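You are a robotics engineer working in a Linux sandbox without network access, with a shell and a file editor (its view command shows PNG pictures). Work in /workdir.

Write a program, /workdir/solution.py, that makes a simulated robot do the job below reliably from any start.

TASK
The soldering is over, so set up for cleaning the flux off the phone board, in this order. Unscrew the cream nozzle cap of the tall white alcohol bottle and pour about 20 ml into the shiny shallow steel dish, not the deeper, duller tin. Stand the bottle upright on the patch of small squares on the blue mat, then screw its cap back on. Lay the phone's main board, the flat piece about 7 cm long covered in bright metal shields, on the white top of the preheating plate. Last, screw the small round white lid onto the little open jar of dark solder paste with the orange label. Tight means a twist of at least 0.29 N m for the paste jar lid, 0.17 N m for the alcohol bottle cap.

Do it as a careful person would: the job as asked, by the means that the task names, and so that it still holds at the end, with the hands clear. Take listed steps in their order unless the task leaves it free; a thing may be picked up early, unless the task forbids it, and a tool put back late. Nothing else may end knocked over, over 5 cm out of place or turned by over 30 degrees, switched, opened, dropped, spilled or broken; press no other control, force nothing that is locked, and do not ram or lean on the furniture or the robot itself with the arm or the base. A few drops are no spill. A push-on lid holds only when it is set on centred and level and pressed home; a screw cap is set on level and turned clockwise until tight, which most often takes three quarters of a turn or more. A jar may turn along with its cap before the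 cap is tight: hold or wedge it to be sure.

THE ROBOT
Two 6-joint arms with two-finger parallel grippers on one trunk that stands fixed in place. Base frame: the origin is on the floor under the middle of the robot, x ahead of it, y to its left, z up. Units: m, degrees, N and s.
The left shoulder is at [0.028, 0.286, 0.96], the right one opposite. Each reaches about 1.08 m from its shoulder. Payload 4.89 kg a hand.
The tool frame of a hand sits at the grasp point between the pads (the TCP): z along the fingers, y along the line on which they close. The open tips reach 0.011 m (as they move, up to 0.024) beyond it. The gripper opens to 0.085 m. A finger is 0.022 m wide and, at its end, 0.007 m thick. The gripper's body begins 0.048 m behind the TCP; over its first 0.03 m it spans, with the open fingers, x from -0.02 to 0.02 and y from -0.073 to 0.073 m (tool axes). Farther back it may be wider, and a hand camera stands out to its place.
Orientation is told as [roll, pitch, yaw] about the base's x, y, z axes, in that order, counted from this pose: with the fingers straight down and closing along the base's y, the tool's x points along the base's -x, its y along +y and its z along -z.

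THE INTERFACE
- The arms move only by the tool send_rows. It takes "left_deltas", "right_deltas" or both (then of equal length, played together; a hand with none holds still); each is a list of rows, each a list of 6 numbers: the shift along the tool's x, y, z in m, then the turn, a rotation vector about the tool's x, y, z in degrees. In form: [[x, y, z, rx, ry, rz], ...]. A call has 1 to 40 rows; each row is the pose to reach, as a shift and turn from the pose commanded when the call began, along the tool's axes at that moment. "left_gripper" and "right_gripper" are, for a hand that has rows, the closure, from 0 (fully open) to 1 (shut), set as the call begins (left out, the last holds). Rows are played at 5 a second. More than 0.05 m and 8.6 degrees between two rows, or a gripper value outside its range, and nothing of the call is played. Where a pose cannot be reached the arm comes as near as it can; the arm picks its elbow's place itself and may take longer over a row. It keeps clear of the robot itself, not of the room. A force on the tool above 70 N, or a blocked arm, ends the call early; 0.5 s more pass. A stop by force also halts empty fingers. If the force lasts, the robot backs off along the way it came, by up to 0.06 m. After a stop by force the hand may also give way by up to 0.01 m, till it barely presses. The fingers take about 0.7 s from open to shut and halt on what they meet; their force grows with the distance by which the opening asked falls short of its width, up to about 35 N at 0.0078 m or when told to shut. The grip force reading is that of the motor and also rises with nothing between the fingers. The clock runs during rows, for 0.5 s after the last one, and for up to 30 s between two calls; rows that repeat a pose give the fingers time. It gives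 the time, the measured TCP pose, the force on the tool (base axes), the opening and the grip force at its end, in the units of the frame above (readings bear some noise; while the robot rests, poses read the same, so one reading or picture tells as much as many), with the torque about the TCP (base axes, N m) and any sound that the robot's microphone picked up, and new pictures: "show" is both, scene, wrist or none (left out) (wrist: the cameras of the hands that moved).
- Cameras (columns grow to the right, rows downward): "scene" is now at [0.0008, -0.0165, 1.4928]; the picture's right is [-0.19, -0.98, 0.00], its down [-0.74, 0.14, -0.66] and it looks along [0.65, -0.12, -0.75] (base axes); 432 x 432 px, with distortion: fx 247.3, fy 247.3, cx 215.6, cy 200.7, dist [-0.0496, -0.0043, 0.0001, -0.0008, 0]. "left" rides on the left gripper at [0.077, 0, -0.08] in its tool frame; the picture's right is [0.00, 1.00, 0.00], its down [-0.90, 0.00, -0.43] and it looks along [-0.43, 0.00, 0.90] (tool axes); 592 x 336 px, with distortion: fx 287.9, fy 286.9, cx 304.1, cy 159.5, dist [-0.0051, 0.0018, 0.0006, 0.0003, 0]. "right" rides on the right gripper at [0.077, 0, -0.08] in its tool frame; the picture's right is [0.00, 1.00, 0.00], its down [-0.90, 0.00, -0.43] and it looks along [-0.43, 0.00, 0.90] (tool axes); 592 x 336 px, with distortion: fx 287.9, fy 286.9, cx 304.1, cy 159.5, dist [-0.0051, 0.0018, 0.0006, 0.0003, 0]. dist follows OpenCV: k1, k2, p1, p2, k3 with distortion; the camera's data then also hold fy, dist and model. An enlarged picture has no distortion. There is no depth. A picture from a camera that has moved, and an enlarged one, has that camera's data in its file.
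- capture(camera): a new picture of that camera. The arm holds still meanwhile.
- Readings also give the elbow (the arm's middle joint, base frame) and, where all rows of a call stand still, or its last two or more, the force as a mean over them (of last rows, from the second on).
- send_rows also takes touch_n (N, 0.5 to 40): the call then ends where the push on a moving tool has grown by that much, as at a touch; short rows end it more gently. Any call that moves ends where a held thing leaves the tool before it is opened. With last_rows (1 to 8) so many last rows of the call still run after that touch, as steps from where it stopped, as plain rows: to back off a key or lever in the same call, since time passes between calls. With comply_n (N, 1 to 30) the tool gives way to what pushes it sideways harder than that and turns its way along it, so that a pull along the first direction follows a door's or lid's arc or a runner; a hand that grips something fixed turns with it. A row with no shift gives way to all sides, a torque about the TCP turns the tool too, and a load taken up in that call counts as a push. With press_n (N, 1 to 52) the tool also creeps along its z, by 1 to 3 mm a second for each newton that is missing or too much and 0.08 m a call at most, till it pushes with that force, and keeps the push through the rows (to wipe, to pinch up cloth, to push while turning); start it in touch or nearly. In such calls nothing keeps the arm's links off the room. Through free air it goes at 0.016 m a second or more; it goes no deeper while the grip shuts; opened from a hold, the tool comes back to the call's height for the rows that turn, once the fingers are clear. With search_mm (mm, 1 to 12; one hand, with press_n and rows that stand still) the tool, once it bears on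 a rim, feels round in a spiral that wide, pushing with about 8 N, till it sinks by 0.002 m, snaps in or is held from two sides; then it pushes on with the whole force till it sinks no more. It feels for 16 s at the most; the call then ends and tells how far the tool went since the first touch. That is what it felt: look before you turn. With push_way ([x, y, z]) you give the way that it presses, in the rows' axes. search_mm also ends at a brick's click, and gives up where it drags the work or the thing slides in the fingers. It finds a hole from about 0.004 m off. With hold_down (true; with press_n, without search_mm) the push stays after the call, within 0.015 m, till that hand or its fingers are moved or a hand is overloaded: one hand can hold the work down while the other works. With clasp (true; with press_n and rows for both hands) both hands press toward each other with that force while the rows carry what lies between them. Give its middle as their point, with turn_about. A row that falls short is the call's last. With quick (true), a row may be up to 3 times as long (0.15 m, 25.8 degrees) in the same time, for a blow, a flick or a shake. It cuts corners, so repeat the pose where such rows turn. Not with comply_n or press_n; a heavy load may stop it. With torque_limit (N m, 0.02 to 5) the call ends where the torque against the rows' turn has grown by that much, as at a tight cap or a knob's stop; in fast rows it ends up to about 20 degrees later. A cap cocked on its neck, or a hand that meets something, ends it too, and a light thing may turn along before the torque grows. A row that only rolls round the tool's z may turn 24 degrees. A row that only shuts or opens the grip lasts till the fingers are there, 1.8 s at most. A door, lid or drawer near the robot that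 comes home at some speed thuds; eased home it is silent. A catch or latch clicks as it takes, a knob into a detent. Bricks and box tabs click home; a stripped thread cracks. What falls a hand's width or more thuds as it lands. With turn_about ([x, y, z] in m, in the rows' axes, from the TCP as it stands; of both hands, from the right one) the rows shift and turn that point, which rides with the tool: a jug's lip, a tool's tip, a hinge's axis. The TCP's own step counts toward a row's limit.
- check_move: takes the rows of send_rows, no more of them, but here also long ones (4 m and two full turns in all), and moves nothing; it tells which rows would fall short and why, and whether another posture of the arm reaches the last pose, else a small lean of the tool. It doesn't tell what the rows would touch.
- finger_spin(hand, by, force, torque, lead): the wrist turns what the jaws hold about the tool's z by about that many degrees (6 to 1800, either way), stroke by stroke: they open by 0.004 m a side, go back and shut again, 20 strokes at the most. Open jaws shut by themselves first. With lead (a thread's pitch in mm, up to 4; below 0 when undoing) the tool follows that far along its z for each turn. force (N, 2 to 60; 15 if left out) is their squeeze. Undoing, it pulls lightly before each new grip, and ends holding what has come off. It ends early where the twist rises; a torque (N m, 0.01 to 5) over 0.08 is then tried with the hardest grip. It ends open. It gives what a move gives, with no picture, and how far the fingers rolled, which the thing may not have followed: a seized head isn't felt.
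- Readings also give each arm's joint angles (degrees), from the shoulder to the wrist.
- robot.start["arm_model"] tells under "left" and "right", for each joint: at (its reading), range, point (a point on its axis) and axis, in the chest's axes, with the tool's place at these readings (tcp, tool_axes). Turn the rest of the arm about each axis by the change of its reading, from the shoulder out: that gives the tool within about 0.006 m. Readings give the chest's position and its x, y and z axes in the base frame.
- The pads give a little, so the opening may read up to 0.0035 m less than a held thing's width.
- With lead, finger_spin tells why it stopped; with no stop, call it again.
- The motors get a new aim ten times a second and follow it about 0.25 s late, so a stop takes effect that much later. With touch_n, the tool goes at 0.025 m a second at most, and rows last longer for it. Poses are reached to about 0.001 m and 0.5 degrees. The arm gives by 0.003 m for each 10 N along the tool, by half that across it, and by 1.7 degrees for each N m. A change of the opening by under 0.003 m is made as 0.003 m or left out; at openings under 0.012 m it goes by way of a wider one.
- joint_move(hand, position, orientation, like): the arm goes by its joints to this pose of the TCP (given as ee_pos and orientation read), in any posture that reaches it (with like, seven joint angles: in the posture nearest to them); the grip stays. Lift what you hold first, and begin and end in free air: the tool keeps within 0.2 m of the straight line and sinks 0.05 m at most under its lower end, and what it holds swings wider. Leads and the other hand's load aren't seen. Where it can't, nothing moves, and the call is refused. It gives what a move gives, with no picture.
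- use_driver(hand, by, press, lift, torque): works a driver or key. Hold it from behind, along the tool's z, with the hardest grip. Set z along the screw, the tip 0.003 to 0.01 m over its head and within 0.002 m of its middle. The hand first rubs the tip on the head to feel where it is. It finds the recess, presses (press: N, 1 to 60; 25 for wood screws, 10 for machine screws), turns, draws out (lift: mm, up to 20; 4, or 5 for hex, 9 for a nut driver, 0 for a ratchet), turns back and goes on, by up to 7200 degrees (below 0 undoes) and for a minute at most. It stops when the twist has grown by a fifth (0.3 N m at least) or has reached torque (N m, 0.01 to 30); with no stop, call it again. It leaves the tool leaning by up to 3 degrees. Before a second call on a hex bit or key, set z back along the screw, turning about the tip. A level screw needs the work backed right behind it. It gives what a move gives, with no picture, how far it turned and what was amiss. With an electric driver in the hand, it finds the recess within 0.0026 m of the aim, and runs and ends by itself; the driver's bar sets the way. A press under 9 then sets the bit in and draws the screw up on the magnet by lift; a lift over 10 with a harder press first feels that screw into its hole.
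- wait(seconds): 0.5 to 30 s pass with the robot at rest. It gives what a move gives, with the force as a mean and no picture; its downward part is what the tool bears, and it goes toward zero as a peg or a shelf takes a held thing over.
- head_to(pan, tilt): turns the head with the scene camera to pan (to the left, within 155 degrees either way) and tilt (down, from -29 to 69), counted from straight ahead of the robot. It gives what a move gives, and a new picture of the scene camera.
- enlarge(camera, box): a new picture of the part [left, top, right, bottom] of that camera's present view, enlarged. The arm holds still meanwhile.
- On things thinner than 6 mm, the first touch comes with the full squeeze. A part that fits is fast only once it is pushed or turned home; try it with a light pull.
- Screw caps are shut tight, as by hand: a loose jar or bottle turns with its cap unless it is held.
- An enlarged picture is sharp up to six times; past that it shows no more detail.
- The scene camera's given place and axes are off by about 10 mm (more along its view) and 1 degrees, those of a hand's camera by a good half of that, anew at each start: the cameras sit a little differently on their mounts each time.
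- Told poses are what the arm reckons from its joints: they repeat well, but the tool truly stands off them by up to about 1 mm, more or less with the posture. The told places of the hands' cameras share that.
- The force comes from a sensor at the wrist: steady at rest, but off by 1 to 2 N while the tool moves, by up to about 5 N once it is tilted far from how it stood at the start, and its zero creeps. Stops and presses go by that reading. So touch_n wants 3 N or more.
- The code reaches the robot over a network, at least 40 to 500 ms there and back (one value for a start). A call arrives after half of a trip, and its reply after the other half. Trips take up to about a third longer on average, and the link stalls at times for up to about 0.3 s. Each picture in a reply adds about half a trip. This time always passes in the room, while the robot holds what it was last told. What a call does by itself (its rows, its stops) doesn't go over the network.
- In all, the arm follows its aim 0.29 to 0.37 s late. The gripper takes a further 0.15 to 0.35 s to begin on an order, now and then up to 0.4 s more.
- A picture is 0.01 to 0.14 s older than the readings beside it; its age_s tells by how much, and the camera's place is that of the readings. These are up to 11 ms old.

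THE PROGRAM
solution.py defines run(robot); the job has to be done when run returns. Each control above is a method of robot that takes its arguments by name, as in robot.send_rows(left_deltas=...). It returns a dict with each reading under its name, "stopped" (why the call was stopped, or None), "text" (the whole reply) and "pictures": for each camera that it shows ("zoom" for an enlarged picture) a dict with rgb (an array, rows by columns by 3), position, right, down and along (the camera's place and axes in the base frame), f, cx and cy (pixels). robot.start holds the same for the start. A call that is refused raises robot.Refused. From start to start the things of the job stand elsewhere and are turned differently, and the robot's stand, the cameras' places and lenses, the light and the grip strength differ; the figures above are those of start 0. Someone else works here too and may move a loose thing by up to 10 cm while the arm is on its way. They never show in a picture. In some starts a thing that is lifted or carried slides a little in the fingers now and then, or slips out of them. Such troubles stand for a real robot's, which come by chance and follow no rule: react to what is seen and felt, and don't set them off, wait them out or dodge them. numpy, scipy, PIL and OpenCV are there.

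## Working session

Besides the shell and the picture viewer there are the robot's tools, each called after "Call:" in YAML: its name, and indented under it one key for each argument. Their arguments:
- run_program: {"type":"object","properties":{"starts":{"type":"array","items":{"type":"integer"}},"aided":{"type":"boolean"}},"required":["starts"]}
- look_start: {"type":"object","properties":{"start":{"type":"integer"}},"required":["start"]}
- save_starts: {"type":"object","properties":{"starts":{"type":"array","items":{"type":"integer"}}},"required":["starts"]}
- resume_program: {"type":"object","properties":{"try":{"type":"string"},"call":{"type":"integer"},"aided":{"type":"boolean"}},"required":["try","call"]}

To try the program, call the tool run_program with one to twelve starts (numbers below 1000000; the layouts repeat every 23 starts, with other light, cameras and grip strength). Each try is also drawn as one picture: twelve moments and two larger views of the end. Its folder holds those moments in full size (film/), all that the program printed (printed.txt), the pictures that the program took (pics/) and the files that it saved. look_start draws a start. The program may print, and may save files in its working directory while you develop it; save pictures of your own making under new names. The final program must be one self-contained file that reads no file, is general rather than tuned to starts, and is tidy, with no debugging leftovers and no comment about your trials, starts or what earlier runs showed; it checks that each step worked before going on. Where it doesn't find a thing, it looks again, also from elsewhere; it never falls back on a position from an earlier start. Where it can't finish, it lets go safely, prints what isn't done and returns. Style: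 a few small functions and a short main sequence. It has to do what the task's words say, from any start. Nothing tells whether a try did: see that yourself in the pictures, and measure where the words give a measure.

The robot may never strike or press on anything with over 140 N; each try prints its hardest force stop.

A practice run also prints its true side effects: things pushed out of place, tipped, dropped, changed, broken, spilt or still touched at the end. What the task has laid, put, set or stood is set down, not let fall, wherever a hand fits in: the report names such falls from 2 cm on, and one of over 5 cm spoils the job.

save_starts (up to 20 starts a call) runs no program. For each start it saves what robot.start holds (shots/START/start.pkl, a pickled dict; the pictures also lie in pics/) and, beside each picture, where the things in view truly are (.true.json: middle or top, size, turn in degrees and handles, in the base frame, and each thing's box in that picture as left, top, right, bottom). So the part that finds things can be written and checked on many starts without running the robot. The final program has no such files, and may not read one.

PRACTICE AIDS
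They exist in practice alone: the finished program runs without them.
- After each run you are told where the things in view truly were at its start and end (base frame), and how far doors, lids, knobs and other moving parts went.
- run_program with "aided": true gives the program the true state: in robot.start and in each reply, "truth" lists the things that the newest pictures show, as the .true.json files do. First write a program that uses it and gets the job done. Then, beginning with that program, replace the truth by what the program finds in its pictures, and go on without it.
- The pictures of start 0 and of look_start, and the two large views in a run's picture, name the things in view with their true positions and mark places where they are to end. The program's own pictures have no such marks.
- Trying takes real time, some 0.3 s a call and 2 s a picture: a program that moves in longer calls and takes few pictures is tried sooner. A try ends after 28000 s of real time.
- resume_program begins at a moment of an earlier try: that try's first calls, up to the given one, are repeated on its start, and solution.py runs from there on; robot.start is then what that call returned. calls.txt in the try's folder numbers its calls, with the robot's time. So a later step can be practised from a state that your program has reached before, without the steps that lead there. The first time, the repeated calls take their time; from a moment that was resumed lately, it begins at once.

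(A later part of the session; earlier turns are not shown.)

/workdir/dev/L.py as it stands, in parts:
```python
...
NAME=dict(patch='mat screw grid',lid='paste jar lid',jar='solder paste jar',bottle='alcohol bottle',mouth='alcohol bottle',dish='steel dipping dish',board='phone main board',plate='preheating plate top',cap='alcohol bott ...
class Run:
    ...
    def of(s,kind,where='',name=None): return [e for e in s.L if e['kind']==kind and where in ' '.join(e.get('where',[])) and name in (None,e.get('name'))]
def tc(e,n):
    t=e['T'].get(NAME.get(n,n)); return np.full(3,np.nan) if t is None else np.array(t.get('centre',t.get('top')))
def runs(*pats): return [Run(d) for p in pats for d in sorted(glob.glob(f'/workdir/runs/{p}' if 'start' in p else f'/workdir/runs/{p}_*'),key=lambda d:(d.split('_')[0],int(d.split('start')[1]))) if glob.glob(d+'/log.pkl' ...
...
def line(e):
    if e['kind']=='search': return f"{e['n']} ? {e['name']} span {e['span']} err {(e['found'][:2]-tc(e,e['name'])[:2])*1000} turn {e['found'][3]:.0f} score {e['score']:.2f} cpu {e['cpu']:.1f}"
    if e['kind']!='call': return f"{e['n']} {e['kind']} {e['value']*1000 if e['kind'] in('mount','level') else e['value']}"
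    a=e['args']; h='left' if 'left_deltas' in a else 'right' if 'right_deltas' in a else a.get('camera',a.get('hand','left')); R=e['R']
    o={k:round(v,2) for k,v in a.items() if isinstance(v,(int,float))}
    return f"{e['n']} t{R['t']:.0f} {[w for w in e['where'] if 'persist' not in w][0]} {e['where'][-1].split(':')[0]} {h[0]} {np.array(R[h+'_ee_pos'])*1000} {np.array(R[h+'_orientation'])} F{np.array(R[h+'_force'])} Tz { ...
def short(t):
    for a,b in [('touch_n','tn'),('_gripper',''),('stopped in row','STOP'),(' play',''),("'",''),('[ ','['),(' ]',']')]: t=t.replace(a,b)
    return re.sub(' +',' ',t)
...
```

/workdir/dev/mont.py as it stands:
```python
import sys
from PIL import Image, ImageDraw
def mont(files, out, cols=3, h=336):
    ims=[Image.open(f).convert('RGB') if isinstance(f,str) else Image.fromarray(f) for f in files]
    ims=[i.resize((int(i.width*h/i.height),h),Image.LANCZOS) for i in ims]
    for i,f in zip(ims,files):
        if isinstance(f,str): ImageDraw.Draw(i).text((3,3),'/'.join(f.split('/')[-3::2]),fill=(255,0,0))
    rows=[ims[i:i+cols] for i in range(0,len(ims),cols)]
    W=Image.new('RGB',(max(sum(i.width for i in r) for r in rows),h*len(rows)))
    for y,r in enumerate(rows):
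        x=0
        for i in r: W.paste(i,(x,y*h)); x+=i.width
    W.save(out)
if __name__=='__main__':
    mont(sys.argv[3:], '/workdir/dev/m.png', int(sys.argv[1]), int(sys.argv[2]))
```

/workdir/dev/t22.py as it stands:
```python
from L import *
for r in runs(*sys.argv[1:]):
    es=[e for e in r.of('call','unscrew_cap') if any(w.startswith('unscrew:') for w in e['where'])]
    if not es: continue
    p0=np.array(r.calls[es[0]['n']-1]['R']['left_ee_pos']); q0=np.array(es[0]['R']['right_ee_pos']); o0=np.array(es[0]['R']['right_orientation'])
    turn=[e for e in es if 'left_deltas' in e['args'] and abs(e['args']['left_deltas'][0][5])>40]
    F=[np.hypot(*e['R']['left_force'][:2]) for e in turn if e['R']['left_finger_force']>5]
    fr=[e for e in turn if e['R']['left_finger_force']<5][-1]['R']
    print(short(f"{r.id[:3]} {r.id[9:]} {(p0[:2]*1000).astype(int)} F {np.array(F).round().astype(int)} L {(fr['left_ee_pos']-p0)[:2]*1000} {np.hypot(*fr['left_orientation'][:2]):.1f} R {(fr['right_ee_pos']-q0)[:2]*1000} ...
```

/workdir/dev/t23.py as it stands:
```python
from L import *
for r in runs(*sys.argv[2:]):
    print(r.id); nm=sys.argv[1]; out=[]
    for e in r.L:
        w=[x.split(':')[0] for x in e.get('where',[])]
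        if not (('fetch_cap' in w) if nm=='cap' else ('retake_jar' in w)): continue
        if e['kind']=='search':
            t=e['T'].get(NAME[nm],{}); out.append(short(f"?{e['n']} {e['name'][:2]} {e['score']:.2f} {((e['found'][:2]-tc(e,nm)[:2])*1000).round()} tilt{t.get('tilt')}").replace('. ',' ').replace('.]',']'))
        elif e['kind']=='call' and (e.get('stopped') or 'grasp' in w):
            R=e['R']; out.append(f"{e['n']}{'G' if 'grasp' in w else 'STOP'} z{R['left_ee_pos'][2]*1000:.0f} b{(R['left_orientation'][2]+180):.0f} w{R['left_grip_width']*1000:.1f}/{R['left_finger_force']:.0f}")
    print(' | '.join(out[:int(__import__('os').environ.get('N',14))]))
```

Call:
run_program:
  starts: [138,139,140,142,144,148,152,156]
  aided: true

```text
start 138: the program ran to its end; ended at 462 s after 265 calls; force stops 0; side effects: alcohol bottle/cap tipped; picture: runs/045_start138/film.png
truly, at the start (base frame, m): alcohol bottle middle [0.468, -0.113, 0.803], turned 81.0 degrees; steel dipping dish middle [0.625, -0.109, 0.764], turned -157.0 degrees; mat screw grid top [0.549, 0.074, 0.753], turned -90.0 degrees; phone main board middle [0.57, -0.258, 0.751], turned -22.0 degrees; preheating plate top top [0.805, -0.16, 0.829], turned -90.0 degrees; solder paste jar middle [0.532, 0.082, 0.768], turned -82.0 degrees; scrap shield middle [0.655, -0.274, 0.755], turned 0.0 degrees; scrap tin middle [0.655, -0.26, 0.768], turned -90.0 degrees; scrap shield middle [0.643, -0.253, 0.755], turned -120.0 degrees; scrap shield middle [0.667, -0.253, 0.755], turned 120.0 degrees; preheating plate switch middle [0.717, -0.24, 0.775], turned to -0.0 degrees (shut 0.0, open 44.0); plate temperature dial middle [0.72, -0.184, 0.779], turned to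 0.0 degrees (shut 0.0, open 270.0); alcohol bottle cap middle [0.468, -0.113, 0.865], turned 81.0 degrees; phone battery middle [0.567, 0.22, 0.76], turned -91.0 degrees; paste jar lid middle [0.52, 0.14, 0.757], turned -90.0 degrees; opened phone middle [0.579, 0.218, 0.757], turned -91.0 degrees
truly, at the end (base frame, m): alcohol bottle middle [0.469, -0.113, 0.803], turned 83.0 degrees; steel dipping dish middle [0.625, -0.109, 0.764], turned -157.0 degrees; mat screw grid top [0.549, 0.074, 0.753], turned -90.0 degrees; phone main board middle [0.57, -0.258, 0.751], turned -22.0 degrees; preheating plate top top [0.805, -0.16, 0.829], turned -90.0 degrees; solder paste jar middle [0.532, 0.082, 0.768], turned -82.0 degrees; focus knob middle [0.611, 0.624, 0.965], turned to -0.2 degrees (shut -300.0, open 300.0); crumpled tissue middle [0.55, 0.39, 0.76]; toothbrush middle [0.475, 0.367, 0.758], turned 129.0 degrees; flux syringe middle [0.512, 0.278, 0.762], turned 118.0 degrees; charging board middle [0.577, 0.314, 0.754], turned -90.0 degrees; grey screwdriver middle [0.478, 0.293, 0.761], turned 125.0 degrees; flex cable middle [0.583, 0.289, 0.755], turned -90.0 degrees; board holder middle [0.51, 0.523, 0.769], turned -64.0 degrees; black screwdriver middle [0.594, 0.535, 0.768], turned -174.0 degrees; loudspeaker module middle [0.646, 0.392, 0.754], turned -90.0 degrees
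truly, parts that move: preheating plate switch turns from 0 (shut) to 44 (open) degrees: -0 at the start, -0 to -0 on the way, -0 at the end; plate temperature dial turns from 0 (shut) to 270 (open) degrees: 0 at the start, 0 to 0 on the way, 0 at the end; focus knob turns from -300 (shut) to 300 (open) degrees: -0.2 at the start, -0.2 to -0.2 on the way, -0.2 at the end; tweezers arm turns from 0 (shut) to 3 (open) degrees: -0 at the start, -0 to -0 on the way, -0 at the end
Stopped: the hand could not get to the cap. Not done: pour, stand bottle, cap bottle, lay board, start lid, hold jar, tighten lid, stand jar
AT 254 ['persist:47', 'pour:750', 'regain:1111', 'regain:681', 'fetch_cap:669', 'approach:569']

start 139: the program ran to its end; ended at 914 s after 455 calls; force stops 0; side effects: paste jar tipped; paste jar was pushed out of place; paste jar is still touched; paste jar/cap is still touched; picture: runs/045_start139/film.png
truly, at the start (base frame, m): alcohol bottle middle [0.499, -0.096, 0.803], turned 145.0 degrees; steel dipping dish middle [0.618, -0.066, 0.764], turned 57.0 degrees; mat screw grid top [0.549, 0.124, 0.753], turned -90.0 degrees; phone main board middle [0.548, -0.175, 0.751], turned -141.0 degrees; preheating plate top top [0.805, -0.11, 0.829], turned -90.0 degrees; solder paste jar middle [0.427, 0.158, 0.769], turned 32.0 degrees; preheating plate switch middle [0.717, -0.19, 0.775], turned to -0.0 degrees (shut 0.0, open 44.0); marker pen cap middle [0.653, 0.272, 0.757], turned -1.0 degrees; vibration motor middle [0.631, 0.307, 0.754], turned -90.0 degrees; scrap tin middle [0.655, -0.21, 0.768], turned -90.0 degrees; purple screwdriver middle [0.671, 0.253, 0.757], turned 2.0 degrees; tweezers arm middle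 [0.677, 0.261, 0.757], turned to -0.0 degrees (shut 0.0, open 3.0); phone battery middle [0.567, 0.27, 0.76], turned -91.0 degrees; opened phone middle [0.579, 0.268, 0.757], turned -91.0 degrees; tweezers middle [0.677, 0.268, 0.754], turned -177.0 degrees; proximity sensor middle [0.634, 0.337, 0.754], turned -90.0 degrees
truly, at the end (base frame, m): alcohol bottle middle [0.597, 0.106, 0.806], turned 155.0 degrees; steel dipping dish middle [0.618, -0.066, 0.764], turned 57.0 degrees; mat screw grid top [0.549, 0.124, 0.753], turned -90.0 degrees; phone main board middle [0.796, -0.109, 0.83], turned 91.0 degrees; preheating plate top top [0.805, -0.11, 0.829], turned -90.0 degrees; solder paste jar middle [0.453, 0.168, 0.867], turned 27.0 degrees; paste jar lid middle [0.447, 0.153, 0.867], turned -24.0 degrees; stencil case middle [0.462, 0.25, 0.754], turned -90.0 degrees; plastic pry pick middle [0.495, 0.25, 0.753], turned -90.0 degrees; alcohol bottle cap middle [0.597, 0.106, 0.868], turned 155.0 degrees; flux syringe cap middle [0.479, 0.31, 0.762], turned 118.0 degrees; earpiece speaker middle [0.504, 0.298, 0.754], turned -89.0 degrees; phone battery middle [0.567, 0.27, 0.76], turned -91.0 degrees; grey screwdriver middle [0.479, 0.343, 0.761], turned 125.0 degrees; opened phone middle [0.579, 0.268, 0.757], turned -91.0 degrees; flux syringe middle [0.512, 0.328, 0.762], turned 118.0 degrees
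truly, parts that move: preheating plate switch turns from 0 (shut) to 44 (open) degrees: -0 at the start, -0 to -0 on the way, -0 at the end; tweezers arm turns from 0 (shut) to 3 (open) degrees: -0 at the start, -0 to -0 on the way, -0 at the end; plate temperature dial turns from 0 (shut) to 270 (open) degrees: 0 at the start, 0 to 0 on the way, 0 at the end; focus knob turns from -300 (shut) to 300 (open) degrees: -0.2 at the start, -0.2 to -0.2 on the way, -0.2 at the end
Poured about 19 ml.
Tightened the cap to 0.29 N m.
toppled 421 [-149.   73.]; Stopped: the left arm fell short. Not done: hold jar, tighten lid, stand jar
AT 450 ['persist:47', 'hold_jar:1103', 'hold_jar:959', 'retake_jar:934', 'stand_jar_up:925', 'stand_up:650', 'travel:425', 'move:415', '<genexpr>:415', 'follow:406', 'play:362', 'check:40']

start 140: the program ran to its end; ended at 1118 s after 586 calls; force stops 0; side effects: none; picture: runs/045_start140/film.png
truly, at the start (base frame, m): alcohol bottle middle [0.453, -0.032, 0.803], turned 75.0 degrees; steel dipping dish middle [0.646, -0.078, 0.764], turned 130.0 degrees; mat screw grid top [0.549, 0.124, 0.753], turned -90.0 degrees; phone main board middle [0.575, 0.013, 0.751], turned 175.0 degrees; preheating plate top top [0.805, -0.11, 0.829], turned -90.0 degrees; solder paste jar middle [0.459, 0.108, 0.768], turned 164.0 degrees; preheating plate switch middle [0.717, -0.19, 0.775], turned to -0.0 degrees (shut 0.0, open 44.0); scrap tin middle [0.655, -0.21, 0.768], turned -90.0 degrees; scrap shield middle [0.655, -0.224, 0.755], turned 0.0 degrees; plate temperature dial middle [0.72, -0.134, 0.779], turned to 0.0 degrees (shut 0.0, open 270.0); scrap shield middle [0.643, -0.203, 0.755], turned -120.0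 degrees; scrap shield middle [0.667, -0.203, 0.755], turned 120.0 degrees; preheating plate middle [0.804, -0.11, 0.789], turned -90.0 degrees; alcohol bottle cap middle [0.453, -0.032, 0.865], turned 75.0 degrees; flux syringe cap middle [0.479, 0.31, 0.762], turned 118.0 degrees; flux syringe middle [0.512, 0.328, 0.762], turned 118.0 degrees
truly, at the end (base frame, m): alcohol bottle middle [0.608, 0.107, 0.806], turned 70.0 degrees; steel dipping dish middle [0.646, -0.078, 0.764], turned 130.0 degrees; mat screw grid top [0.549, 0.124, 0.753], turned -90.0 degrees; phone main board middle [0.801, -0.11, 0.83], turned 91.0 degrees; preheating plate top top [0.805, -0.11, 0.829], turned -90.0 degrees; solder paste jar middle [0.459, 0.108, 0.768], turned 12.0 degrees; flux syringe middle [0.512, 0.328, 0.762], turned 118.0 degrees; grey screwdriver middle [0.479, 0.343, 0.761], turned 125.0 degrees; toothbrush middle [0.475, 0.417, 0.758], turned 129.0 degrees; crumpled tissue middle [0.55, 0.44, 0.76]; flux syringe cap middle [0.479, 0.31, 0.762], turned 118.0 degrees; charging board middle [0.577, 0.364, 0.754], turned -90.0 degrees; flex cable middle [0.583, 0.339, 0.755], turned -90.0 degrees; green film scrap middle [0.587, 0.394, 0.753], turned -90.0 degrees; dark sim tray middle [0.602, 0.385, 0.756], turned -90.0 degrees; earpiece speaker middle [0.504, 0.298, 0.754], turned -89.0 degrees
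truly, parts that move: preheating plate switch turns from 0 (shut) to 44 (open) degrees: -0 at the start, -0 to -0 on the way, -0 at the end; plate temperature dial turns from 0 (shut) to 270 (open) degrees: 0 at the start, 0 to 0 on the way, 0 at the end; tweezers arm turns from 0 (shut) to 3 (open) degrees: -0 at the start, -0 to -0 on the way, -0 at the end; focus knob turns from -300 (shut) to 300 (open) degrees: -0.2 at the start, -0.2 to -0.2 on the way, -0.2 at the end
Poured about 19 ml.
Tightened the cap to 0.28 N m.
toppled 391 [-173.   -3.]; Tightened the lid to 0.41 N m.
toppled 513 [-120.  -23.]; The bench is set up.

start 142: the program ran to its end; ended at 460 s after 252 calls; force stops 0; side effects: alcohol bottle/cap tipped; picture: runs/045_start142/film.png
truly, at the start (base frame, m): alcohol bottle middle [0.618, -0.045, 0.803], turned -49.0 degrees; steel dipping dish middle [0.518, -0.038, 0.764], turned -166.0 degrees; mat screw grid top [0.599, 0.124, 0.753], turned -90.0 degrees; phone main board middle [0.607, -0.112, 0.751], turned -17.0 degrees; preheating plate top top [0.855, -0.11, 0.829], turned -90.0 degrees; solder paste jar middle [0.662, 0.127, 0.768], turned 52.0 degrees; scrap tin middle [0.705, -0.21, 0.768], turned -90.0 degrees; scrap shield middle [0.705, -0.224, 0.755], turned 0.0 degrees; scrap shield middle [0.693, -0.203, 0.755], turned -120.0 degrees; paste jar lid middle [0.57, 0.19, 0.757], turned -90.0 degrees; scrap shield middle [0.717, -0.203, 0.755], turned 120.0 degrees; stencil case middle [0.512, 0.25, 0.754], turned -90.0 degrees; plastic pry pick middle [0.545, 0.25, 0.753], turned -90.0 degrees; preheating plate switch middle [0.767, -0.19, 0.775], turned to -0.0 degrees (shut 0.0, open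 44.0); flux syringe cap middle [0.529, 0.31, 0.762], turned 118.0 degrees; alcohol bottle cap middle [0.618, -0.045, 0.865], turned -49.0 degrees
truly, at the end (base frame, m): alcohol bottle middle [0.617, -0.046, 0.803], turned -51.0 degrees; steel dipping dish middle [0.518, -0.038, 0.764], turned -166.0 degrees; mat screw grid top [0.599, 0.124, 0.753], turned -90.0 degrees; phone main board middle [0.607, -0.112, 0.751], turned -17.0 degrees; preheating plate top top [0.855, -0.11, 0.829], turned -90.0 degrees; solder paste jar middle [0.662, 0.127, 0.768], turned 52.0 degrees; grey screwdriver middle [0.529, 0.343, 0.761], turned 125.0 degrees; toothbrush middle [0.525, 0.417, 0.758], turned 129.0 degrees; flux syringe middle [0.562, 0.328, 0.762], turned 118.0 degrees; crumpled tissue middle [0.6, 0.44, 0.76]; stencil case middle [0.512, 0.25, 0.754], turned -90.0 degrees; plastic pry pick middle [0.545, 0.25, 0.753], turned -90.0 degrees; phone battery middle [0.617, 0.27, 0.76], turned -91.0 degrees; opened phone middle [0.629, 0.268, 0.757], turned -91.0 degrees; focus knob middle [0.661, 0.674, 0.965], turned to -0.2 degrees (shut -300.0, open 300.0); board holder middle [0.56, 0.573, 0.769], turned -64.0 degrees
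truly, parts that move: preheating plate switch turns from 0 (shut) to 44 (open) degrees: -0 at the start, -0 to -0 on the way, -0 at the end; plate temperature dial turns from 0 (shut) to 270 (open) degrees: 0 at the start, 0 to 0 on the way, 0 at the end; tweezers arm turns from 0 (shut) to 3 (open) degrees: -0 at the start, -0 to -0 on the way, -0 at the end; focus knob turns from -300 (shut) to 300 (open) degrees: -0.2 at the start, -0.2 to -0.2 on the way, -0.2 at the end
Stopped: the hand could not get to the cap. Not done: pour, stand bottle, cap bottle, lay board, start lid, hold jar, tighten lid, stand jar
AT 241 ['persist:47', 'pour:750', 'regain:1111', 'regain:681', 'fetch_cap:669', 'approach:569']

start 144: the program ran to its end; ended at 1139 s after 590 calls; force stops 0; side effects: none; picture: runs/045_start144/film.png
truly, at the start (base frame, m): alcohol bottle middle [0.53, 0.085, 0.803], turned 5.0 degrees; steel dipping dish middle [0.639, 0.078, 0.764], turned -107.0 degrees; mat screw grid top [0.549, 0.174, 0.753], turned -90.0 degrees; phone main board middle [0.589, -0.022, 0.751], turned 110.0 degrees; preheating plate top top [0.805, -0.06, 0.829], turned -90.0 degrees; solder paste jar middle [0.537, 0.187, 0.768], turned -155.0 degrees; alcohol bottle cap middle [0.53, 0.085, 0.865], turned 5.0 degrees; scrap tin middle [0.655, -0.16, 0.768], turned -90.0 degrees; flux syringe middle [0.512, 0.378, 0.762], turned 118.0 degrees; flux syringe cap middle [0.479, 0.36, 0.762], turned 118.0 degrees; scrap shield middle [0.643, -0.153, 0.755], turned -120.0 degrees; grey screwdriver middle [0.479, 0.393, 0.761], turned 125.0 degrees; scrap shield middle [0.655, -0.174, 0.755], turned 0.0 degrees; earpiece speaker middle [0.504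, 0.348, 0.754], turned -89.0 degrees; phone battery middle [0.567, 0.32, 0.76], turned -91.0 degrees; scrap shield middle [0.667, -0.153, 0.755], turned 120.0 degrees
truly, at the end (base frame, m): alcohol bottle middle [0.605, 0.159, 0.806], turned 9.0 degrees; steel dipping dish middle [0.639, 0.078, 0.764], turned -107.0 degrees; mat screw grid top [0.549, 0.174, 0.753], turned -90.0 degrees; phone main board middle [0.798, -0.061, 0.83], turned 92.0 degrees; preheating plate top top [0.805, -0.06, 0.829], turned -90.0 degrees; solder paste jar middle [0.536, 0.187, 0.768], turned -2.0 degrees; flux syringe middle [0.512, 0.378, 0.762], turned 118.0 degrees; grey screwdriver middle [0.479, 0.393, 0.761], turned 125.0 degrees; earpiece speaker middle [0.504, 0.348, 0.754], turned -89.0 degrees; phone battery middle [0.567, 0.32, 0.76], turned -91.0 degrees; flex cable middle [0.583, 0.389, 0.755], turned -90.0 degrees; charging board middle [0.577, 0.414, 0.754], turned -90.0 degrees; alcohol bottle cap middle [0.605, 0.159, 0.868], turned -171.0 degrees; opened phone middle [0.579, 0.318, 0.757], turned -91.0 degrees; plastic pry pick middle [0.495, 0.3, 0.753], turned -90.0 degrees; toothbrush middle [0.475, 0.467, 0.758], turned 129.0 degrees
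truly, parts that move: plate temperature dial turns from 0 (shut) to 270 (open) degrees: 0 at the start, 0 to 0 on the way, 0 at the end; preheating plate switch turns from 0 (shut) to 44 (open) degrees: -0 at the start, -0 to -0 on the way, -0 at the end; tweezers arm turns from 0 (shut) to 3 (open) degrees: -0 at the start, -0 to -0 on the way, -0 at the end
Poured about 19 ml.
Tightened the cap to 0.29 N m.
toppled 389 [-72.  -6.]; Tightened the lid to 0.42 N m.
toppled 517 [-131.   39.]; The bench is set up.

start 148: the program ran to its end; ended at 443 s after 265 calls; force stops 0; side effects: alcohol bottle/cap tipped; picture: runs/045_start148/film.png
truly, at the start (base frame, m): alcohol bottle middle [0.38, -0.072, 0.803], turned 25.0 degrees; steel dipping dish middle [0.563, -0.102, 0.764], turned -120.0 degrees; mat screw grid top [0.499, 0.074, 0.753], turned -90.0 degrees; phone main board middle [0.514, -0.246, 0.751], turned -146.0 degrees; preheating plate top top [0.755, -0.16, 0.829], turned -90.0 degrees; solder paste jar middle [0.55, 0.094, 0.768], turned -33.0 degrees; preheating plate switch middle [0.667, -0.24, 0.775], turned to -0.0 degrees (shut 0.0, open 44.0); scrap tin middle [0.605, -0.26, 0.768], turned -90.0 degrees; scrap shield middle [0.605, -0.274, 0.755], turned 0.0 degrees; scrap shield middle [0.617, -0.253, 0.755], turned 120.0 degrees; plate temperature dial middle [0.67, -0.184, 0.779], turned to 0.0 degrees (shut 0.0, open 270.0); scrap shield middle [0.593, -0.253, 0.755], turned -120.0 degrees; preheating plate middle [0.754, -0.16, 0.789], turned -90.0 degrees; phone battery middle [0.517, 0.22, 0.76], turned -91.0 degrees; opened phone middle [0.529, 0.218, 0.757], turned -91.0 degrees; paste jar lid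 middle [0.47, 0.14, 0.757], turned -90.0 degrees
truly, at the end (base frame, m): alcohol bottle middle [0.381, -0.073, 0.803], turned 27.0 degrees; steel dipping dish middle [0.563, -0.102, 0.764], turned -120.0 degrees; mat screw grid top [0.499, 0.074, 0.753], turned -90.0 degrees; phone main board middle [0.514, -0.246, 0.751], turned -146.0 degrees; preheating plate top top [0.755, -0.16, 0.829], turned -90.0 degrees; solder paste jar middle [0.55, 0.094, 0.768], turned -33.0 degrees; focus knob middle [0.561, 0.624, 0.965], turned to -0.2 degrees (shut -300.0, open 300.0); crumpled tissue middle [0.5, 0.39, 0.76]; toothbrush middle [0.425, 0.367, 0.758], turned 129.0 degrees; flex cable middle [0.533, 0.289, 0.755], turned -90.0 degrees; flux syringe middle [0.462, 0.278, 0.762], turned 118.0 degrees; steel pry card middle [0.596, 0.435, 0.753], turned -89.0 degrees; black screwdriver middle [0.544, 0.534, 0.768], turned -174.0 degrees; pry card sleeve middle [0.636, 0.431, 0.758], turned -90.0 degrees; iron temperature dial middle [0.685, 0.456, 0.787], turned to 180.0 degrees (shut 0.0, open 270.0); grey screwdriver middle [0.429, 0.293, 0.761], turned 125.0 degrees
truly, parts that move: preheating plate switch turns from 0 (shut) to 44 (open) degrees: -0 at the start, -0 to -0 on the way, -0 at the end; plate temperature dial turns from 0 (shut) to 270 (open) degrees: 0 at the start, 0 to 0 on the way, 0 at the end; focus knob turns from -300 (shut) to 300 (open) degrees: -0.2 at the start, -0.2 to -0.2 on the way, -0.2 at the end; tweezers arm turns from 0 (shut) to 3 (open) degrees: -0 at the start, -0 to -0 on the way, -0 at the end; iron temperature dial turns from 0 (shut) to 270 (open) degrees: 180 at the start, 180 to 180 on the way, 180 at the end
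Stopped: the hand could not get to the cap. Not done: pour, stand bottle, cap bottle, lay board, start lid, hold jar, tighten lid, stand jar
AT 254 ['persist:47', 'pour:750', 'regain:1111', 'regain:681', 'fetch_cap:669', 'approach:569']

start 152: the program ran to its end; ended at 351 s after 201 calls; force stops 0; side effects: alcohol bottle/cap tipped; picture: runs/045_start152/film.png
truly, at the start (base frame, m): alcohol bottle middle [0.382, -0.08, 0.803], turned 175.0 degrees; steel dipping dish middle [0.499, -0.215, 0.764], turned 19.0 degrees; mat screw grid top [0.499, 0.124, 0.753], turned -90.0 degrees; phone main board middle [0.491, -0.118, 0.751], turned -42.0 degrees; preheating plate top top [0.755, -0.11, 0.829], turned -90.0 degrees; solder paste jar middle [0.555, 0.186, 0.768], turned 95.0 degrees; scrap tin middle [0.605, -0.21, 0.768], turned -90.0 degrees; scrap shield middle [0.605, -0.224, 0.755], turned 0.0 degrees; preheating plate switch middle [0.667, -0.19, 0.775], turned to -0.0 degrees (shut 0.0, open 44.0); scrap shield middle [0.617, -0.203, 0.755], turned 120.0 degrees; scrap shield middle [0.593, -0.203, 0.755], turned -120.0 degrees; paste jar lid middle [0.47, 0.19, 0.757], turned -90.0 degrees; marker pen middle [0.603, 0.222, 0.757], turned -1.0 degrees; phone battery middle [0.517, 0.27, 0.76], turned -91.0 degrees; opened phone middle [0.529, 0.268, 0.757], turned -91.0 degrees; plate temperature dial middle [0.67, -0.134, 0.779], turned to 0.0 degrees (shut 0.0, open 270.0)
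truly, at the end (base frame, m): alcohol bottle middle [0.382, -0.08, 0.803], turned 176.0 degrees; steel dipping dish middle [0.499, -0.215, 0.764], turned 19.0 degrees; mat screw grid top [0.499, 0.124, 0.753], turned -90.0 degrees; phone main board middle [0.491, -0.118, 0.751], turned -42.0 degrees; preheating plate top top [0.755, -0.11, 0.829], turned -90.0 degrees; solder paste jar middle [0.555, 0.186, 0.768], turned 95.0 degrees; crumpled tissue middle [0.5, 0.44, 0.76]; flux syringe middle [0.462, 0.328, 0.762], turned 118.0 degrees; flex cable middle [0.533, 0.339, 0.755], turned -90.0 degrees; toothbrush middle [0.425, 0.417, 0.758], turned 129.0 degrees; phone battery middle [0.517, 0.27, 0.76], turned -91.0 degrees; grey screwdriver middle [0.429, 0.343, 0.761], turned 125.0 degrees; focus knob middle [0.561, 0.674, 0.965], turned to -0.2 degrees (shut -300.0, open 300.0); opened phone middle [0.529, 0.268, 0.757], turned -91.0 degrees; steel pry card middle [0.596, 0.485, 0.753], turned -89.0 degrees; pry card sleeve middle [0.636, 0.481, 0.758], turned -90.0 degrees
truly, parts that move: preheating plate switch turns from 0 (shut) to 44 (open) degrees: -0 at the start, -0 to -0 on the way, -0 at the end; plate temperature dial turns from 0 (shut) to 270 (open) degrees: 0 at the start, 0 to 0 on the way, 0 at the end; tweezers arm turns from 0 (shut) to 3 (open) degrees: -0 at the start, -0 to -0 on the way, -0 at the end; focus knob turns from -300 (shut) to 300 (open) degrees: -0.2 at the start, -0.2 to -0.2 on the way, -0.2 at the end
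Stopped: the hand could not get to the cap. Not done: pour, stand bottle, cap bottle, lay board, start lid, hold jar, tighten lid, stand jar
AT 190 ['persist:47', 'pour:750', 'regain:1111', 'regain:681', 'fetch_cap:669', 'approach:569']

start 156: the program ran to its end; ended at 726 s after 434 calls; force stops 0; side effects: paste jar tipped; paste jar was pushed out of place; paste jar is still touched; paste jar/cap is still touched; picture: runs/045_start156/film.png
truly, at the start (base frame, m): alcohol bottle middle [0.405, -0.159, 0.803], turned -44.0 degrees; steel dipping dish middle [0.568, -0.058, 0.764], turned 68.0 degrees; mat screw grid top [0.499, 0.124, 0.753], turned -90.0 degrees; phone main board middle [0.476, -0.023, 0.751], turned 20.0 degrees; preheating plate top top [0.755, -0.11, 0.829], turned -90.0 degrees; solder paste jar middle [0.543, 0.184, 0.768], turned -131.0 degrees; paste jar lid middle [0.47, 0.19, 0.757], turned -90.0 degrees; phone battery middle [0.517, 0.27, 0.76], turned -91.0 degrees; marker pen middle [0.603, 0.222, 0.757], turned -1.0 degrees; opened phone middle [0.529, 0.268, 0.757], turned -91.0 degrees; plastic pry pick middle [0.445, 0.25, 0.753], turned -90.0 degrees; marker pen cap middle [0.603, 0.272, 0.757], turned -1.0 degrees; purple screwdriver middle [0.621, 0.253, 0.757], turned 2.0 degrees; tweezers arm middle [0.627, 0.261, 0.757], turned to -0.0 degrees (shut 0.0, open 3.0); tweezers middle [0.627, 0.268, 0.754], turned -177.0 degrees; vibration motor middle [0.581, 0.307, 0.754], turned -90.0 degrees
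truly, at the end (base frame, m): alcohol bottle middle [0.496, 0.1, 0.806], turned -59.0 degrees; steel dipping dish middle [0.568, -0.058, 0.764], turned 68.0 degrees; mat screw grid top [0.499, 0.124, 0.753], turned -90.0 degrees; phone main board middle [0.75, -0.11, 0.83], turned 91.0 degrees; preheating plate top top [0.755, -0.11, 0.829], turned -90.0 degrees; solder paste jar middle [0.408, 0.166, 0.866], turned -22.0 degrees; paste jar lid middle [0.402, 0.152, 0.866], turned -23.0 degrees; alcohol bottle cap middle [0.496, 0.1, 0.868], turned 13.0 degrees; stencil case middle [0.412, 0.25, 0.754], turned -90.0 degrees; plastic pry pick middle [0.445, 0.25, 0.753], turned -90.0 degrees; phone battery middle [0.517, 0.27, 0.76], turned -91.0 degrees; opened phone middle [0.529, 0.268, 0.757], turned -91.0 degrees; grey screwdriver middle [0.429, 0.343, 0.761], turned 125.0 degrees; flux syringe middle [0.462, 0.328, 0.762], turned 118.0 degrees; marker pen middle [0.603, 0.222, 0.757], turned 0.0 degrees; purple screwdriver middle [0.621, 0.253, 0.757], turned 2.0 degrees
truly, parts that move: tweezers arm turns from 0 (shut) to 3 (open) degrees: -0 at the start, -0 to -0 on the way, -0 at the end; plate temperature dial turns from 0 (shut) to 270 (open) degrees: 0 at the start, 0 to 0 on the way, 0 at the end; preheating plate switch turns from 0 (shut) to 44 (open) degrees: -0 at the start, -0 to -0 on the way, -0 at the end; focus knob turns from -300 (shut) to 300 (open) degrees: -0.2 at the start, -0.2 to -0.2 on the way, -0.2 at the end
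Poured about 18 ml.
Tightened the cap to 0.28 N m.
Stopped: the left arm fell short. Not done: hold jar, tighten lid, stand jar
AT 429 ['persist:47', 'hold_jar:1103', 'hold_jar:959', 'retake_jar:934', 'stand_jar_up:925', 'stand_up:650', 'travel:425', 'move:415', '<genexpr>:415', 'follow:406', 'play:362', 'check:40']
```

```bash
cd /workdir/dev; cp sol_039.py ../solution.py; python t22.py 045
```

```text
045 138 [467 -113] F [0 1 1 1] L [0.9 0.] 0.1 R [0.3 0.5] 0.2
045 139 [498 -96] F [1 0 1 0] L [0.8 0.2] 0.3 R [0. 0.3] 0.0
045 140 [453 -31] F [1 4 4 5] L [2.4 0.6] 0.3 R [-0.6 -0.1] 0.4
045 142 [617 -44] F [1 2 0 1] L [0.2 -0.5] 0.1 R [-0.1 -0.1] 0.1
045 144 [529 85] F [0 0 4 3] L [0. 0.4] 0.4 R [0.9 1.1] 0.2
045 148 [380 -71] F [2 1 1 0] L [-1. 1.] 0.3 R [0.4 -0.3] 0.2
045 152 [380 -80] F [0 1 1 1] L [0.4 -0.1] 0.2 R [0.2 0.2] 0.1
045 156 [405 -158] F [4 6 4] L [0.1 0.1] 0.2 R [-0.3 -0.5] 0.1
```

```bash
cd /workdir/dev; N=15 python t23.py cap 045_start138 045_start142 045_start148 045_start152; N=5 python t23.py cap 045_start139 045_start140 045_start144 045_start156; python - <<'E'
from L import *
for s,n0 in (('139',450),('156',429)):
    r=runs('045_start'+s)[0]
    for n in (n0-5,n0-2,n0-1):
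        e=r.calls[n]; print(short(line(e))[:70], e['R']['left_joint angles'], [x[50:160] for x in e['extra'] if 'allow' not in x])
r=runs('045_start156')[0]
print([(e['n'],[w for w in e['where'] if 'persist' not in w][:2]) for e in r.calls.values() if 'left the' in str(e.get('stopped'))])
E
cat kin.py | head -40
```

```text
045_start138
?124 ca 0.83 [-6 3] tilt111 | ?124 fa 0.92 [-11 5] tilt111 | ?124 fa 0.92 [-11 5] tilt111 | ?128 fa 0.84 [-12 6] tilt111 | ?130 fa 0.79 [-11 7] tilt111 | 133G z779 b141 w23.9/18 | 138STOP z775 b70 w23.9/19 | ?145 fa 0.88 [4 12] tilt111 | ?147 fa 0.90 [4 11] tilt111 | 150G z776 b250 w24.8/19 | 155STOP z773 b250 w24.8/20 | ?162 ca 0.00 [0 33] tilt111 | ?162 ca 0.59 [6 9] tilt111 | ?175 ca 0.69 [6 8] tilt111 | ?178 ca 0.56 [7 10] tilt111
045_start142
?124 ca 0.91 [0 9] tilt111 | ?124 fa 0.93 [-2 13] tilt111 | ?124 fa 0.93 [-2 13] tilt111 | ?128 fa 0.95 [0 10] tilt111 | ?130 fa 0.97 [-0 11] tilt111 | 133G z783 b271 w24.1/12 | 138STOP z779 b260 w24.1/12 | ?145 fa 0.89 [2 12] tilt111 | ?147 fa 0.90 [2 12] tilt111 | 150G z776 b258 w24.4/13 | 155STOP z773 b259 w24.1/13 | ?162 ca 0.00 [-14 26] tilt105 | ?162 ca 0.57 [2 9] tilt105 | ?175 ca 0.66 [1 10] tilt105 | ?178 ca 0.60 [2 11] tilt105
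045_start148
?124 ca 0.88 [-6 6] tilt113 | ?124 fa 0.95 [-9 8] tilt113 | ?124 fa 0.95 [-9 8] tilt113 | ?128 fa 0.81 [-10 9] tilt113 | ?130 fa 0.68 [-8 8] tilt113 | 133G z779 b137 w23.9/19 | 138STOP z778 b71 w23.9/19 | ?145 fa 0.88 [4 12] tilt111 | ?147 fa 0.89 [5 12] tilt111 | 150G z776 b248 w23.9/19 | 155STOP z773 b250 w23.9/18 | ?162 ca 0.00 [-5 35] tilt111 | ?162 ca 0.47 [1 10] tilt111 | ?175 ca 0.66 [1 11] tilt111 | ?178 ca 0.54 [2 11] tilt111
045_start152
?124 ca 0.89 [-3 7] tilt112 | ?124 fa 0.98 [-5 10] tilt112 | ?124 fa 0.98 [-5 10] tilt112 | ?128 fa 0.98 [-2 10] tilt112 | ?130 fa 0.98 [-3 10] tilt112 | 133G z780 b282 w23.9/17 | 138STOP z776 b250 w23.9/17 | ?145 fa 0.88 [6 10] tilt111 | ?147 fa 0.91 [6 10] tilt111 | 150G z776 b241 w24.4/17 | 155STOP z773 b249 w24.4/17 | ?162 ca 0.00 [-10 24] tilt111 | ?162 ca 0.61 [3 10] tilt111 | ?166 ca 0.65 [3 9] tilt111 | ?168 ca 0.37 [2 10] tilt111
045_start139
?124 ca 0.73 [-5 -3] tilt111 | ?124 fa 0.89 [-12 -6] tilt111 | ?124 fa 0.89 [-12 -6] tilt111 | ?128 fa 0.84 [-12 -6] tilt111 | ?130 fa 0.80 [-12 -6] tilt111
045_start140
?124 ca 0.95 [-1 -2] tilt0 | ?124 fa 0.67 [-3 -9] tilt0 | ?124 ca 0.95 [-1 -2] tilt0 | ?128 ca 0.85 [1 -0] tilt0 | ?130 ca 0.82 [-0 -0] tilt0
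045_start144
?124 ca 0.95 [-4 0] tilt0 | ?124 fa 0.61 [-8 -4] tilt0 | ?124 ca 0.95 [-4 0] tilt0 | ?128 ca 0.85 [-3 0] tilt0 | ?130 ca 0.70 [-1 1] tilt0
045_start156
?116 ca 0.98 [-2 -1] tilt0 | ?116 fa 0.59 [-4 -5] tilt0 | ?116 ca 0.98 [-2 -1] tilt0 | ?120 ca 0.86 [-1 0] tilt0 | ?122 ca 0.89 [-1 0] tilt0
445 t886 hold_jar:1103 l [445.2 173.3 833.] [ 0.3 0. -21.2] F[-0.3 -0. [15.8, 11.8, 0.0, 128.4, 140.2, 90.3, -5.5] []
448 t897 hold_jar:1103 l [445.3 173.6 879.6] [ 0.3 0.1 -21.2] F[0.4 -0 [15.8, 6.1, 0.0, 125.6, 131.6, 90.3, -5.4] []
449 t903 hold_jar:1103 l [451.5 166.4 879.5] [ 0.1 -0.1 159.2] F[-0.3  [16.2, 7.2, 0.0, 124.3, 131.5, 89.9, 175.4] ['rm can: row 27 (row 27: joint 6 at its end (1 is at the shoulder); short by 0.002 m and 5.0 degrees)']
424 t699 hold_jar:1103 l [572. 169.6 779.3] [ -0.1 -0.1 -122.1] F[0.1  [12.4, 29.8, 0.0, 111.8, 141.5, 89.9, -109.7] []
427 t716 hold_jar:1103 l [407.9 163.3 879.6] [-0.1 -0.1 157.] F[0.3 -0 [18.4, 2.7, 0.0, 129.3, 131.9, 90.1, 175.4] []
428 t716 hold_jar:1103 l [408. 163.4 879.6] [-0.1 -0.1 156.9] F[0.3 -0 [18.4, 2.8, 0.0, 129.3, 131.9, 90.1, 175.3] ['rm can: row 1 (row 1: joint 6 at its end (1 is at the shoulder); short by 0.004 m and 7.0 degrees)']
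[(368, ['start_lid:910', 'lift_to:419']), (398, ['hold_jar:1103', 'hold_jar:959'])]
import numpy as np, pickle
from scipy.spatial.transform import Rotation as Rot
np.set_printoptions(precision=4, suppress=True, linewidth=200)
M=pickle.load(open('/workdir/shots/0/start.pkl','rb'))['arm_model']
def fk(h,q):
    m=M[h]; P=np.array(m['point']+[m['tcp']]); A=np.array(m['axis'])
    for j in range(7):
        if j==2: continue
        R=Rot.from_rotvec(np.radians(q[j]-m['at'][j])*A[j]); P[j+1:]=P[j]+R.apply(P[j+1:]-P[j]); 
        if j<6: A[j+1:]=R.apply(A[j+1:])
    return P+[0,0,0.96]
def fk2(h,q):
    m=M[h]; P=np.array(m['point']+[m['tcp']]); A=np.array(m['axis']); T=np.array(m['tool_axes']).T
    for j in range(7):
        if j==2: continue
        R=Rot.from_rotvec(np.radians(q[j]-m['at'][j])*A[j]).as_matrix(); P[j+1:]=P[j]+(P[j+1:]-P[j])@R.T; T=R@T; A[j+1:]=A[j+1:]@R.T
    return P+[0,0,0.96],A,T
def ik(h,p,R,q):
    q=np.array(q,float); idx=[0,1,3,4,5,6]
    for _ in range(60):
        P,A,T=fk2(h,q); e=np.r_[p-P[-1],.3*Rot.from_matrix(R@T.T).as_rotvec()]
        if np.linalg.norm(e)<1e-4: break
        J=np.array([np.r_[np.cross(A[j],P[-1]-P[j]),.3*A[j]] for j in idx]).T
        d=np.degrees(np.linalg.solve(J.T@J+1e-4*np.eye(6),J.T@e)); q[idx]+=d/max(1,np.abs(d).max()/10)
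    return q,P,np.linalg.norm(e)
```

```bash
cd /workdir/dev; python L.py 045_start156 362 370 jar lid | cut -c1-150; python L.py 045_start156 390 400 | cut -c1-150;  python L.py 036_start129 347 352 | cut -c1-150; python - <<'E'
from L import *
r=runs('045_start156')[0]
print([(e['n'],e['name'],round(e['score'],2),e['T'][NAME['jar']].get('tilt'),(tc(e,'jar')*1000).astype(int).tolist()) for e in r.of('search') if e['n']>360])
print([e['where'] for e in r.calls.values() if e['n']==398])
out=[]
for r in runs('036','037','038','041','044','045'):
    es=[e for e in r.of('call','start_lid') if any(w.startswith('lift_to') for w in e['where']) and not any(w.startswith('approach') for w in e['where'])]
    if es:
        e=es[-1]; a=r.calls[e['n']-1]['R']; b=e['R']
        out.append(f"{r.id[9:]}:b{a['left_orientation'][2]+180:.0f} z{a['left_ee_pos'][2]*1000-800:.1f} {a['left_grip_width']*1000:.1f}/{a['left_finger_force']:.0f}>{b['left_grip_width']*1000:.1f}")
print(' | '.join(out))
E
```

```text
045_start156
362 t608 start_lid:908 l [543.3 185.1 801.9] [ 0.2 -0.1 -134.7] F[0.1 -0.3 -0.1] Tz -0.01 w36.0/37.2 
363 t609 start_lid:908 l [543.3 185. 802.] [ 0.1 -0.1 -134.7] F[0. -0.2 -0.1] Tz -0.01 w44.6/0.1 {left: 0.48} 
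364 t611 start_lid:908 l [543.3 184.9 802.] [ 0.2 0. -104.8] F[0. -0.1 -0.4] Tz -0.01 w44.6/0.0 
365 t612 start_lid:908 l [543.3 185. 802.] [ -0.3 -0.3 -104.9] F[-0.4 -0.1 0.4] Tz -0.01 w35.6/36.7 {left: 0.72} 
366 t614 start_lid:908 l [543.2 184.6 802.] [ -0.1 -0.4 -119.9] F[-0.8 -2.1 4.8] Tz 0.0 w35.6/36.6 
367 t615 start_lid:908 l [543.3 184.6 801.8] [ 0.1 -0.3 -134.7] F[-0.6 -1.9 4.8] Tz 0.01 w35.6/36.8 
368 t617 start_lid:910 l [543.2 184.6 847.2] [ 0. -0.1 -134.7] F[0. -0.3 -0.6] Tz -0.02 w23.8/0.1 STOP 6 (left
369 t618 start_lid:910 r [520.2 -380. 1040.2] [0.1 -0.1 -0.2] F[0. 0.7 0.] Tz -0.01 w55.1/0.1 
370 t618 start_lid:912 look l [543.1 184.6 847.3] [ 0. -0.2 -134.7] F[0.1 -0.4 -0.7] Tz -0.02 w23.8/0.0 
       jar [546. 181. 768.] 159.0 0
       lid [546. 181. 784.] 44.0 0
370 ? jar span 0.012 err [-19.6 -13.1] turn 0 score 0.00 cpu 0.0
045_start156
390 t646 hold_jar:1103 l [547.1 182.9 942.9] [ 0. -0.2 -122.2] F[0. 0.1 0.] Tz 0.0 w47.2/0.0 {tn: 10} 
391 t646 hold_jar:1103 look l [547.1 182.9 942.9] [ 0. -0.2 -122.2] F[0. 0.1 0.] Tz 0.0 w47.2/0.0 
391 ? closed jar span 0.012 err [0.2 0.9] turn 0 score 0.77 cpu 0.0
392 t650 hold_jar:1103 l [546.6 182. 853.1] [ 0. -0.2 -122.2] F[-0.2 -0.2 0.2] Tz -0.01 w47.2/0.0 {tn: 10} 
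393 t650 hold_jar:1103 look l [546.6 182. 853.1] [ 0. -0.2 -122.2] F[-0.2 -0.2 0.2] Tz -0.01 w47.2/0.0 
393 ? closed jar span 0.008 err [0.2 -0.1] turn 0 score 0.79 cpu 0.0
394 t652 hold_jar:1103 l [545.8 180.7 853.1] [ 0. -0.2 -122.2] F[0. 0. 0.1] Tz -0.01 w47.2/0.0 
395 t652 hold_jar:1103 l [545.8 180.7 853.1] [ 0. -0.2 -122.2] F[-0.2 0. 0.] Tz -0.02 w47.2/0.0 
396 t655 hold_jar:1103 l [546.3 180.6 801.8] [ 0. -0.2 -122.2] F[-0.1 -0.1 0.2] Tz -0.01 w47.2/0.0 {tn: 10} 
397 t657 hold_jar:1103 l [546.4 180.6 801.8] [ 0. -0.2 -122.2] F[0. -0.3 0.3] Tz -0.01 w36.0/36.5 {left: 0.72} 
398 t658 hold_jar:1103 l [546.2 180.9 890.3] [ 0.1 -0.1 -122.2] F[-0.2 0.1 -0.2] Tz -0.03 w23.0/0.1 STOP 5 (left
399 t659 hold_jar:1103 r [519.8 -380. 1039.8] [0.1 -0.1 -0.2] F[0.3 0.5 -0.1] Tz 0.0 w77.0/0.1 
400 t661 hold_jar:1103 r [519.8 -380. 1039.8] [0.1 -0.1 -0.2] F[0. 0.5 0.1] Tz 0.0 w85.3/0.0 {right: 0.0} 
036_start129
347 t639 close_jar:896 l [387. 142.7 848.4] [ -0.3 -0.3 -110.8] F[2.1 -0.3 1.5] Tz 0.31 w34.7/43.5 
348 t641 close_jar:896 l [386.8 142.7 848.2] [ 0.2 -0.1 -111.3] F[-0.4 0.1 0.4] Tz -0.02 w44.9/0.0 {left: 0.48} 
349 t644 close_jar:896 l [386.5 143. 848.5] [-0.3 0.2 -31.2] F[-0.7 0. 0.3] Tz -0.03 w44.9/0.0 
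350 t646 close_jar:896 l [386.5 143. 848.7] [-0.4 0.2 -31.3] F[-0.7 -0.4 0.6] Tz -0.03 w35.4/41.8 {left: 0.72} 
351 t647 close_jar:896 l [386.8 143. 850.3] [-0.7 0.1 -36.3] F[-0.7 0.2 1.5] Tz -0.02 w23.5/0.0 STOP 2 (left
352 t649 close_jar:896 r [389.8 132.3 803.7] [ 0. 67.9 -71.3] F[-2.4 2.9 -1.7] Tz -0.09 w32.6/44.4 
[(370, 'jar', np.float64(0.0), 0, [546, 181, 768]), (387, 'closed jar', np.float64(0.79), 0, [546, 181, 768]), (387, 'fallen jar', np.float64(0.42), 0, [546, 181, 768]), (387, 'closed jar', np.float64(0.79), 0, [546, 181, 768]), (391, 'closed jar', np.float64(0.77), 0, [546, 181, 768]), (393, 'closed jar', np.float64(0.79), 0, [546, 181, 768]), (416, 'closed jar', np.float64(0.47), 88, [576, 167, 770]), (416, 'fallen jar', np.float64(0.91), 88, [576, 167, 770]), (416, 'fallen jar', np.float64(0.91), 88, [576, 167, 770]), (420, 'fallen jar', np.float64(0.89), 88, [576, 167, 770]), (422, 'fallen jar', np.float64(0.86), 88, [576, 167, 770])]
[['persist:47', 'hold_jar:1103', 'hold_jar:959', 'retake_jar:939', 'lift_to:419', 'move:415', 'play:357']]
126:b152 z5.2 35.2/42>35.2 | 127:b20 z2.8 36.0/41>36.0 | 128:b162 z1.9 35.2/43>35.2 | 129:b35 z6.6 35.4/44>35.4 | 130:b152 z3.6 35.6/42>35.6 | 131:b7 z2.9 36.0/39>36.0 | 132:b7 z3.1 36.0/42>36.0 | 133:b35 z2.6 35.5/44>35.5 | 135:b162 z3.3 35.2/41>35.2 | 136:b31 z3.4 35.6/41>35.6 | 137:b7 z3.5 36.0/44>36.0 | 129:b44 z1.2 35.7/44>35.7 | 134:b8 z1.8 36.0/33>36.0 | 138:b147 z1.4 36.0/43>36.0 | 139:b149 z1.7 35.9/37>35.9 | 140:b166 z1.2 36.0/40>36.0 | 141:b163 z2.0 35.9/43>35.9 | 142:b5 z1.1 35.5/32>35.5 | 143:b5 z1.5 35.6/43>35.6 | 144:b143 z2.0 36.1/35>36.1 | 145:b155 z1.5 36.0/38>36.0 | 146:b164 z1.2 36.0/40>36.0 | 157:b9 z1.7 35.6/42>35.6 | 142:b5 z1.5 35.9/32>35.9 | 147:b170 z1.6 36.1/40>36.1 | 148:b5 z1.1 35.3/39>35.3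 | 149:b157 z1.6 35.5/39>35.5 | 150:b5 z2.0 35.6/35>35.6 | 151:b173 z1.7 35.8/31>35.8 | 153:b157 z2.0 36.0/36>36.0 | 154:b5 z1.6 35.5/32>35.5 | 155:b5 z1.5 35.5/40>35.5 | 156:b44 z1.8 36.0/37>36.0 | 158:b171 z1.4 36.0/43>36.0 | 159:b38 z1.5 36.0/44>36.0 | 182:b36 z1.4 36.1/43>36.1 | 139:b150 z2.2 35.9/37>35.9 | 142:b5 z1.3 35.5/31>35.5 | 152:b46 z1.3 35.9/43>35.9 | 153:b158 z1.8 36.0/36>36.0 | 139:b148 z1.8 35.9/37>35.9 | 140:b165 z1.4 36.0/39>36.0 | 144:b144 z1.7 36.1/35>36.1 | 156:b45 z47.2 23.8/0>23.8
```

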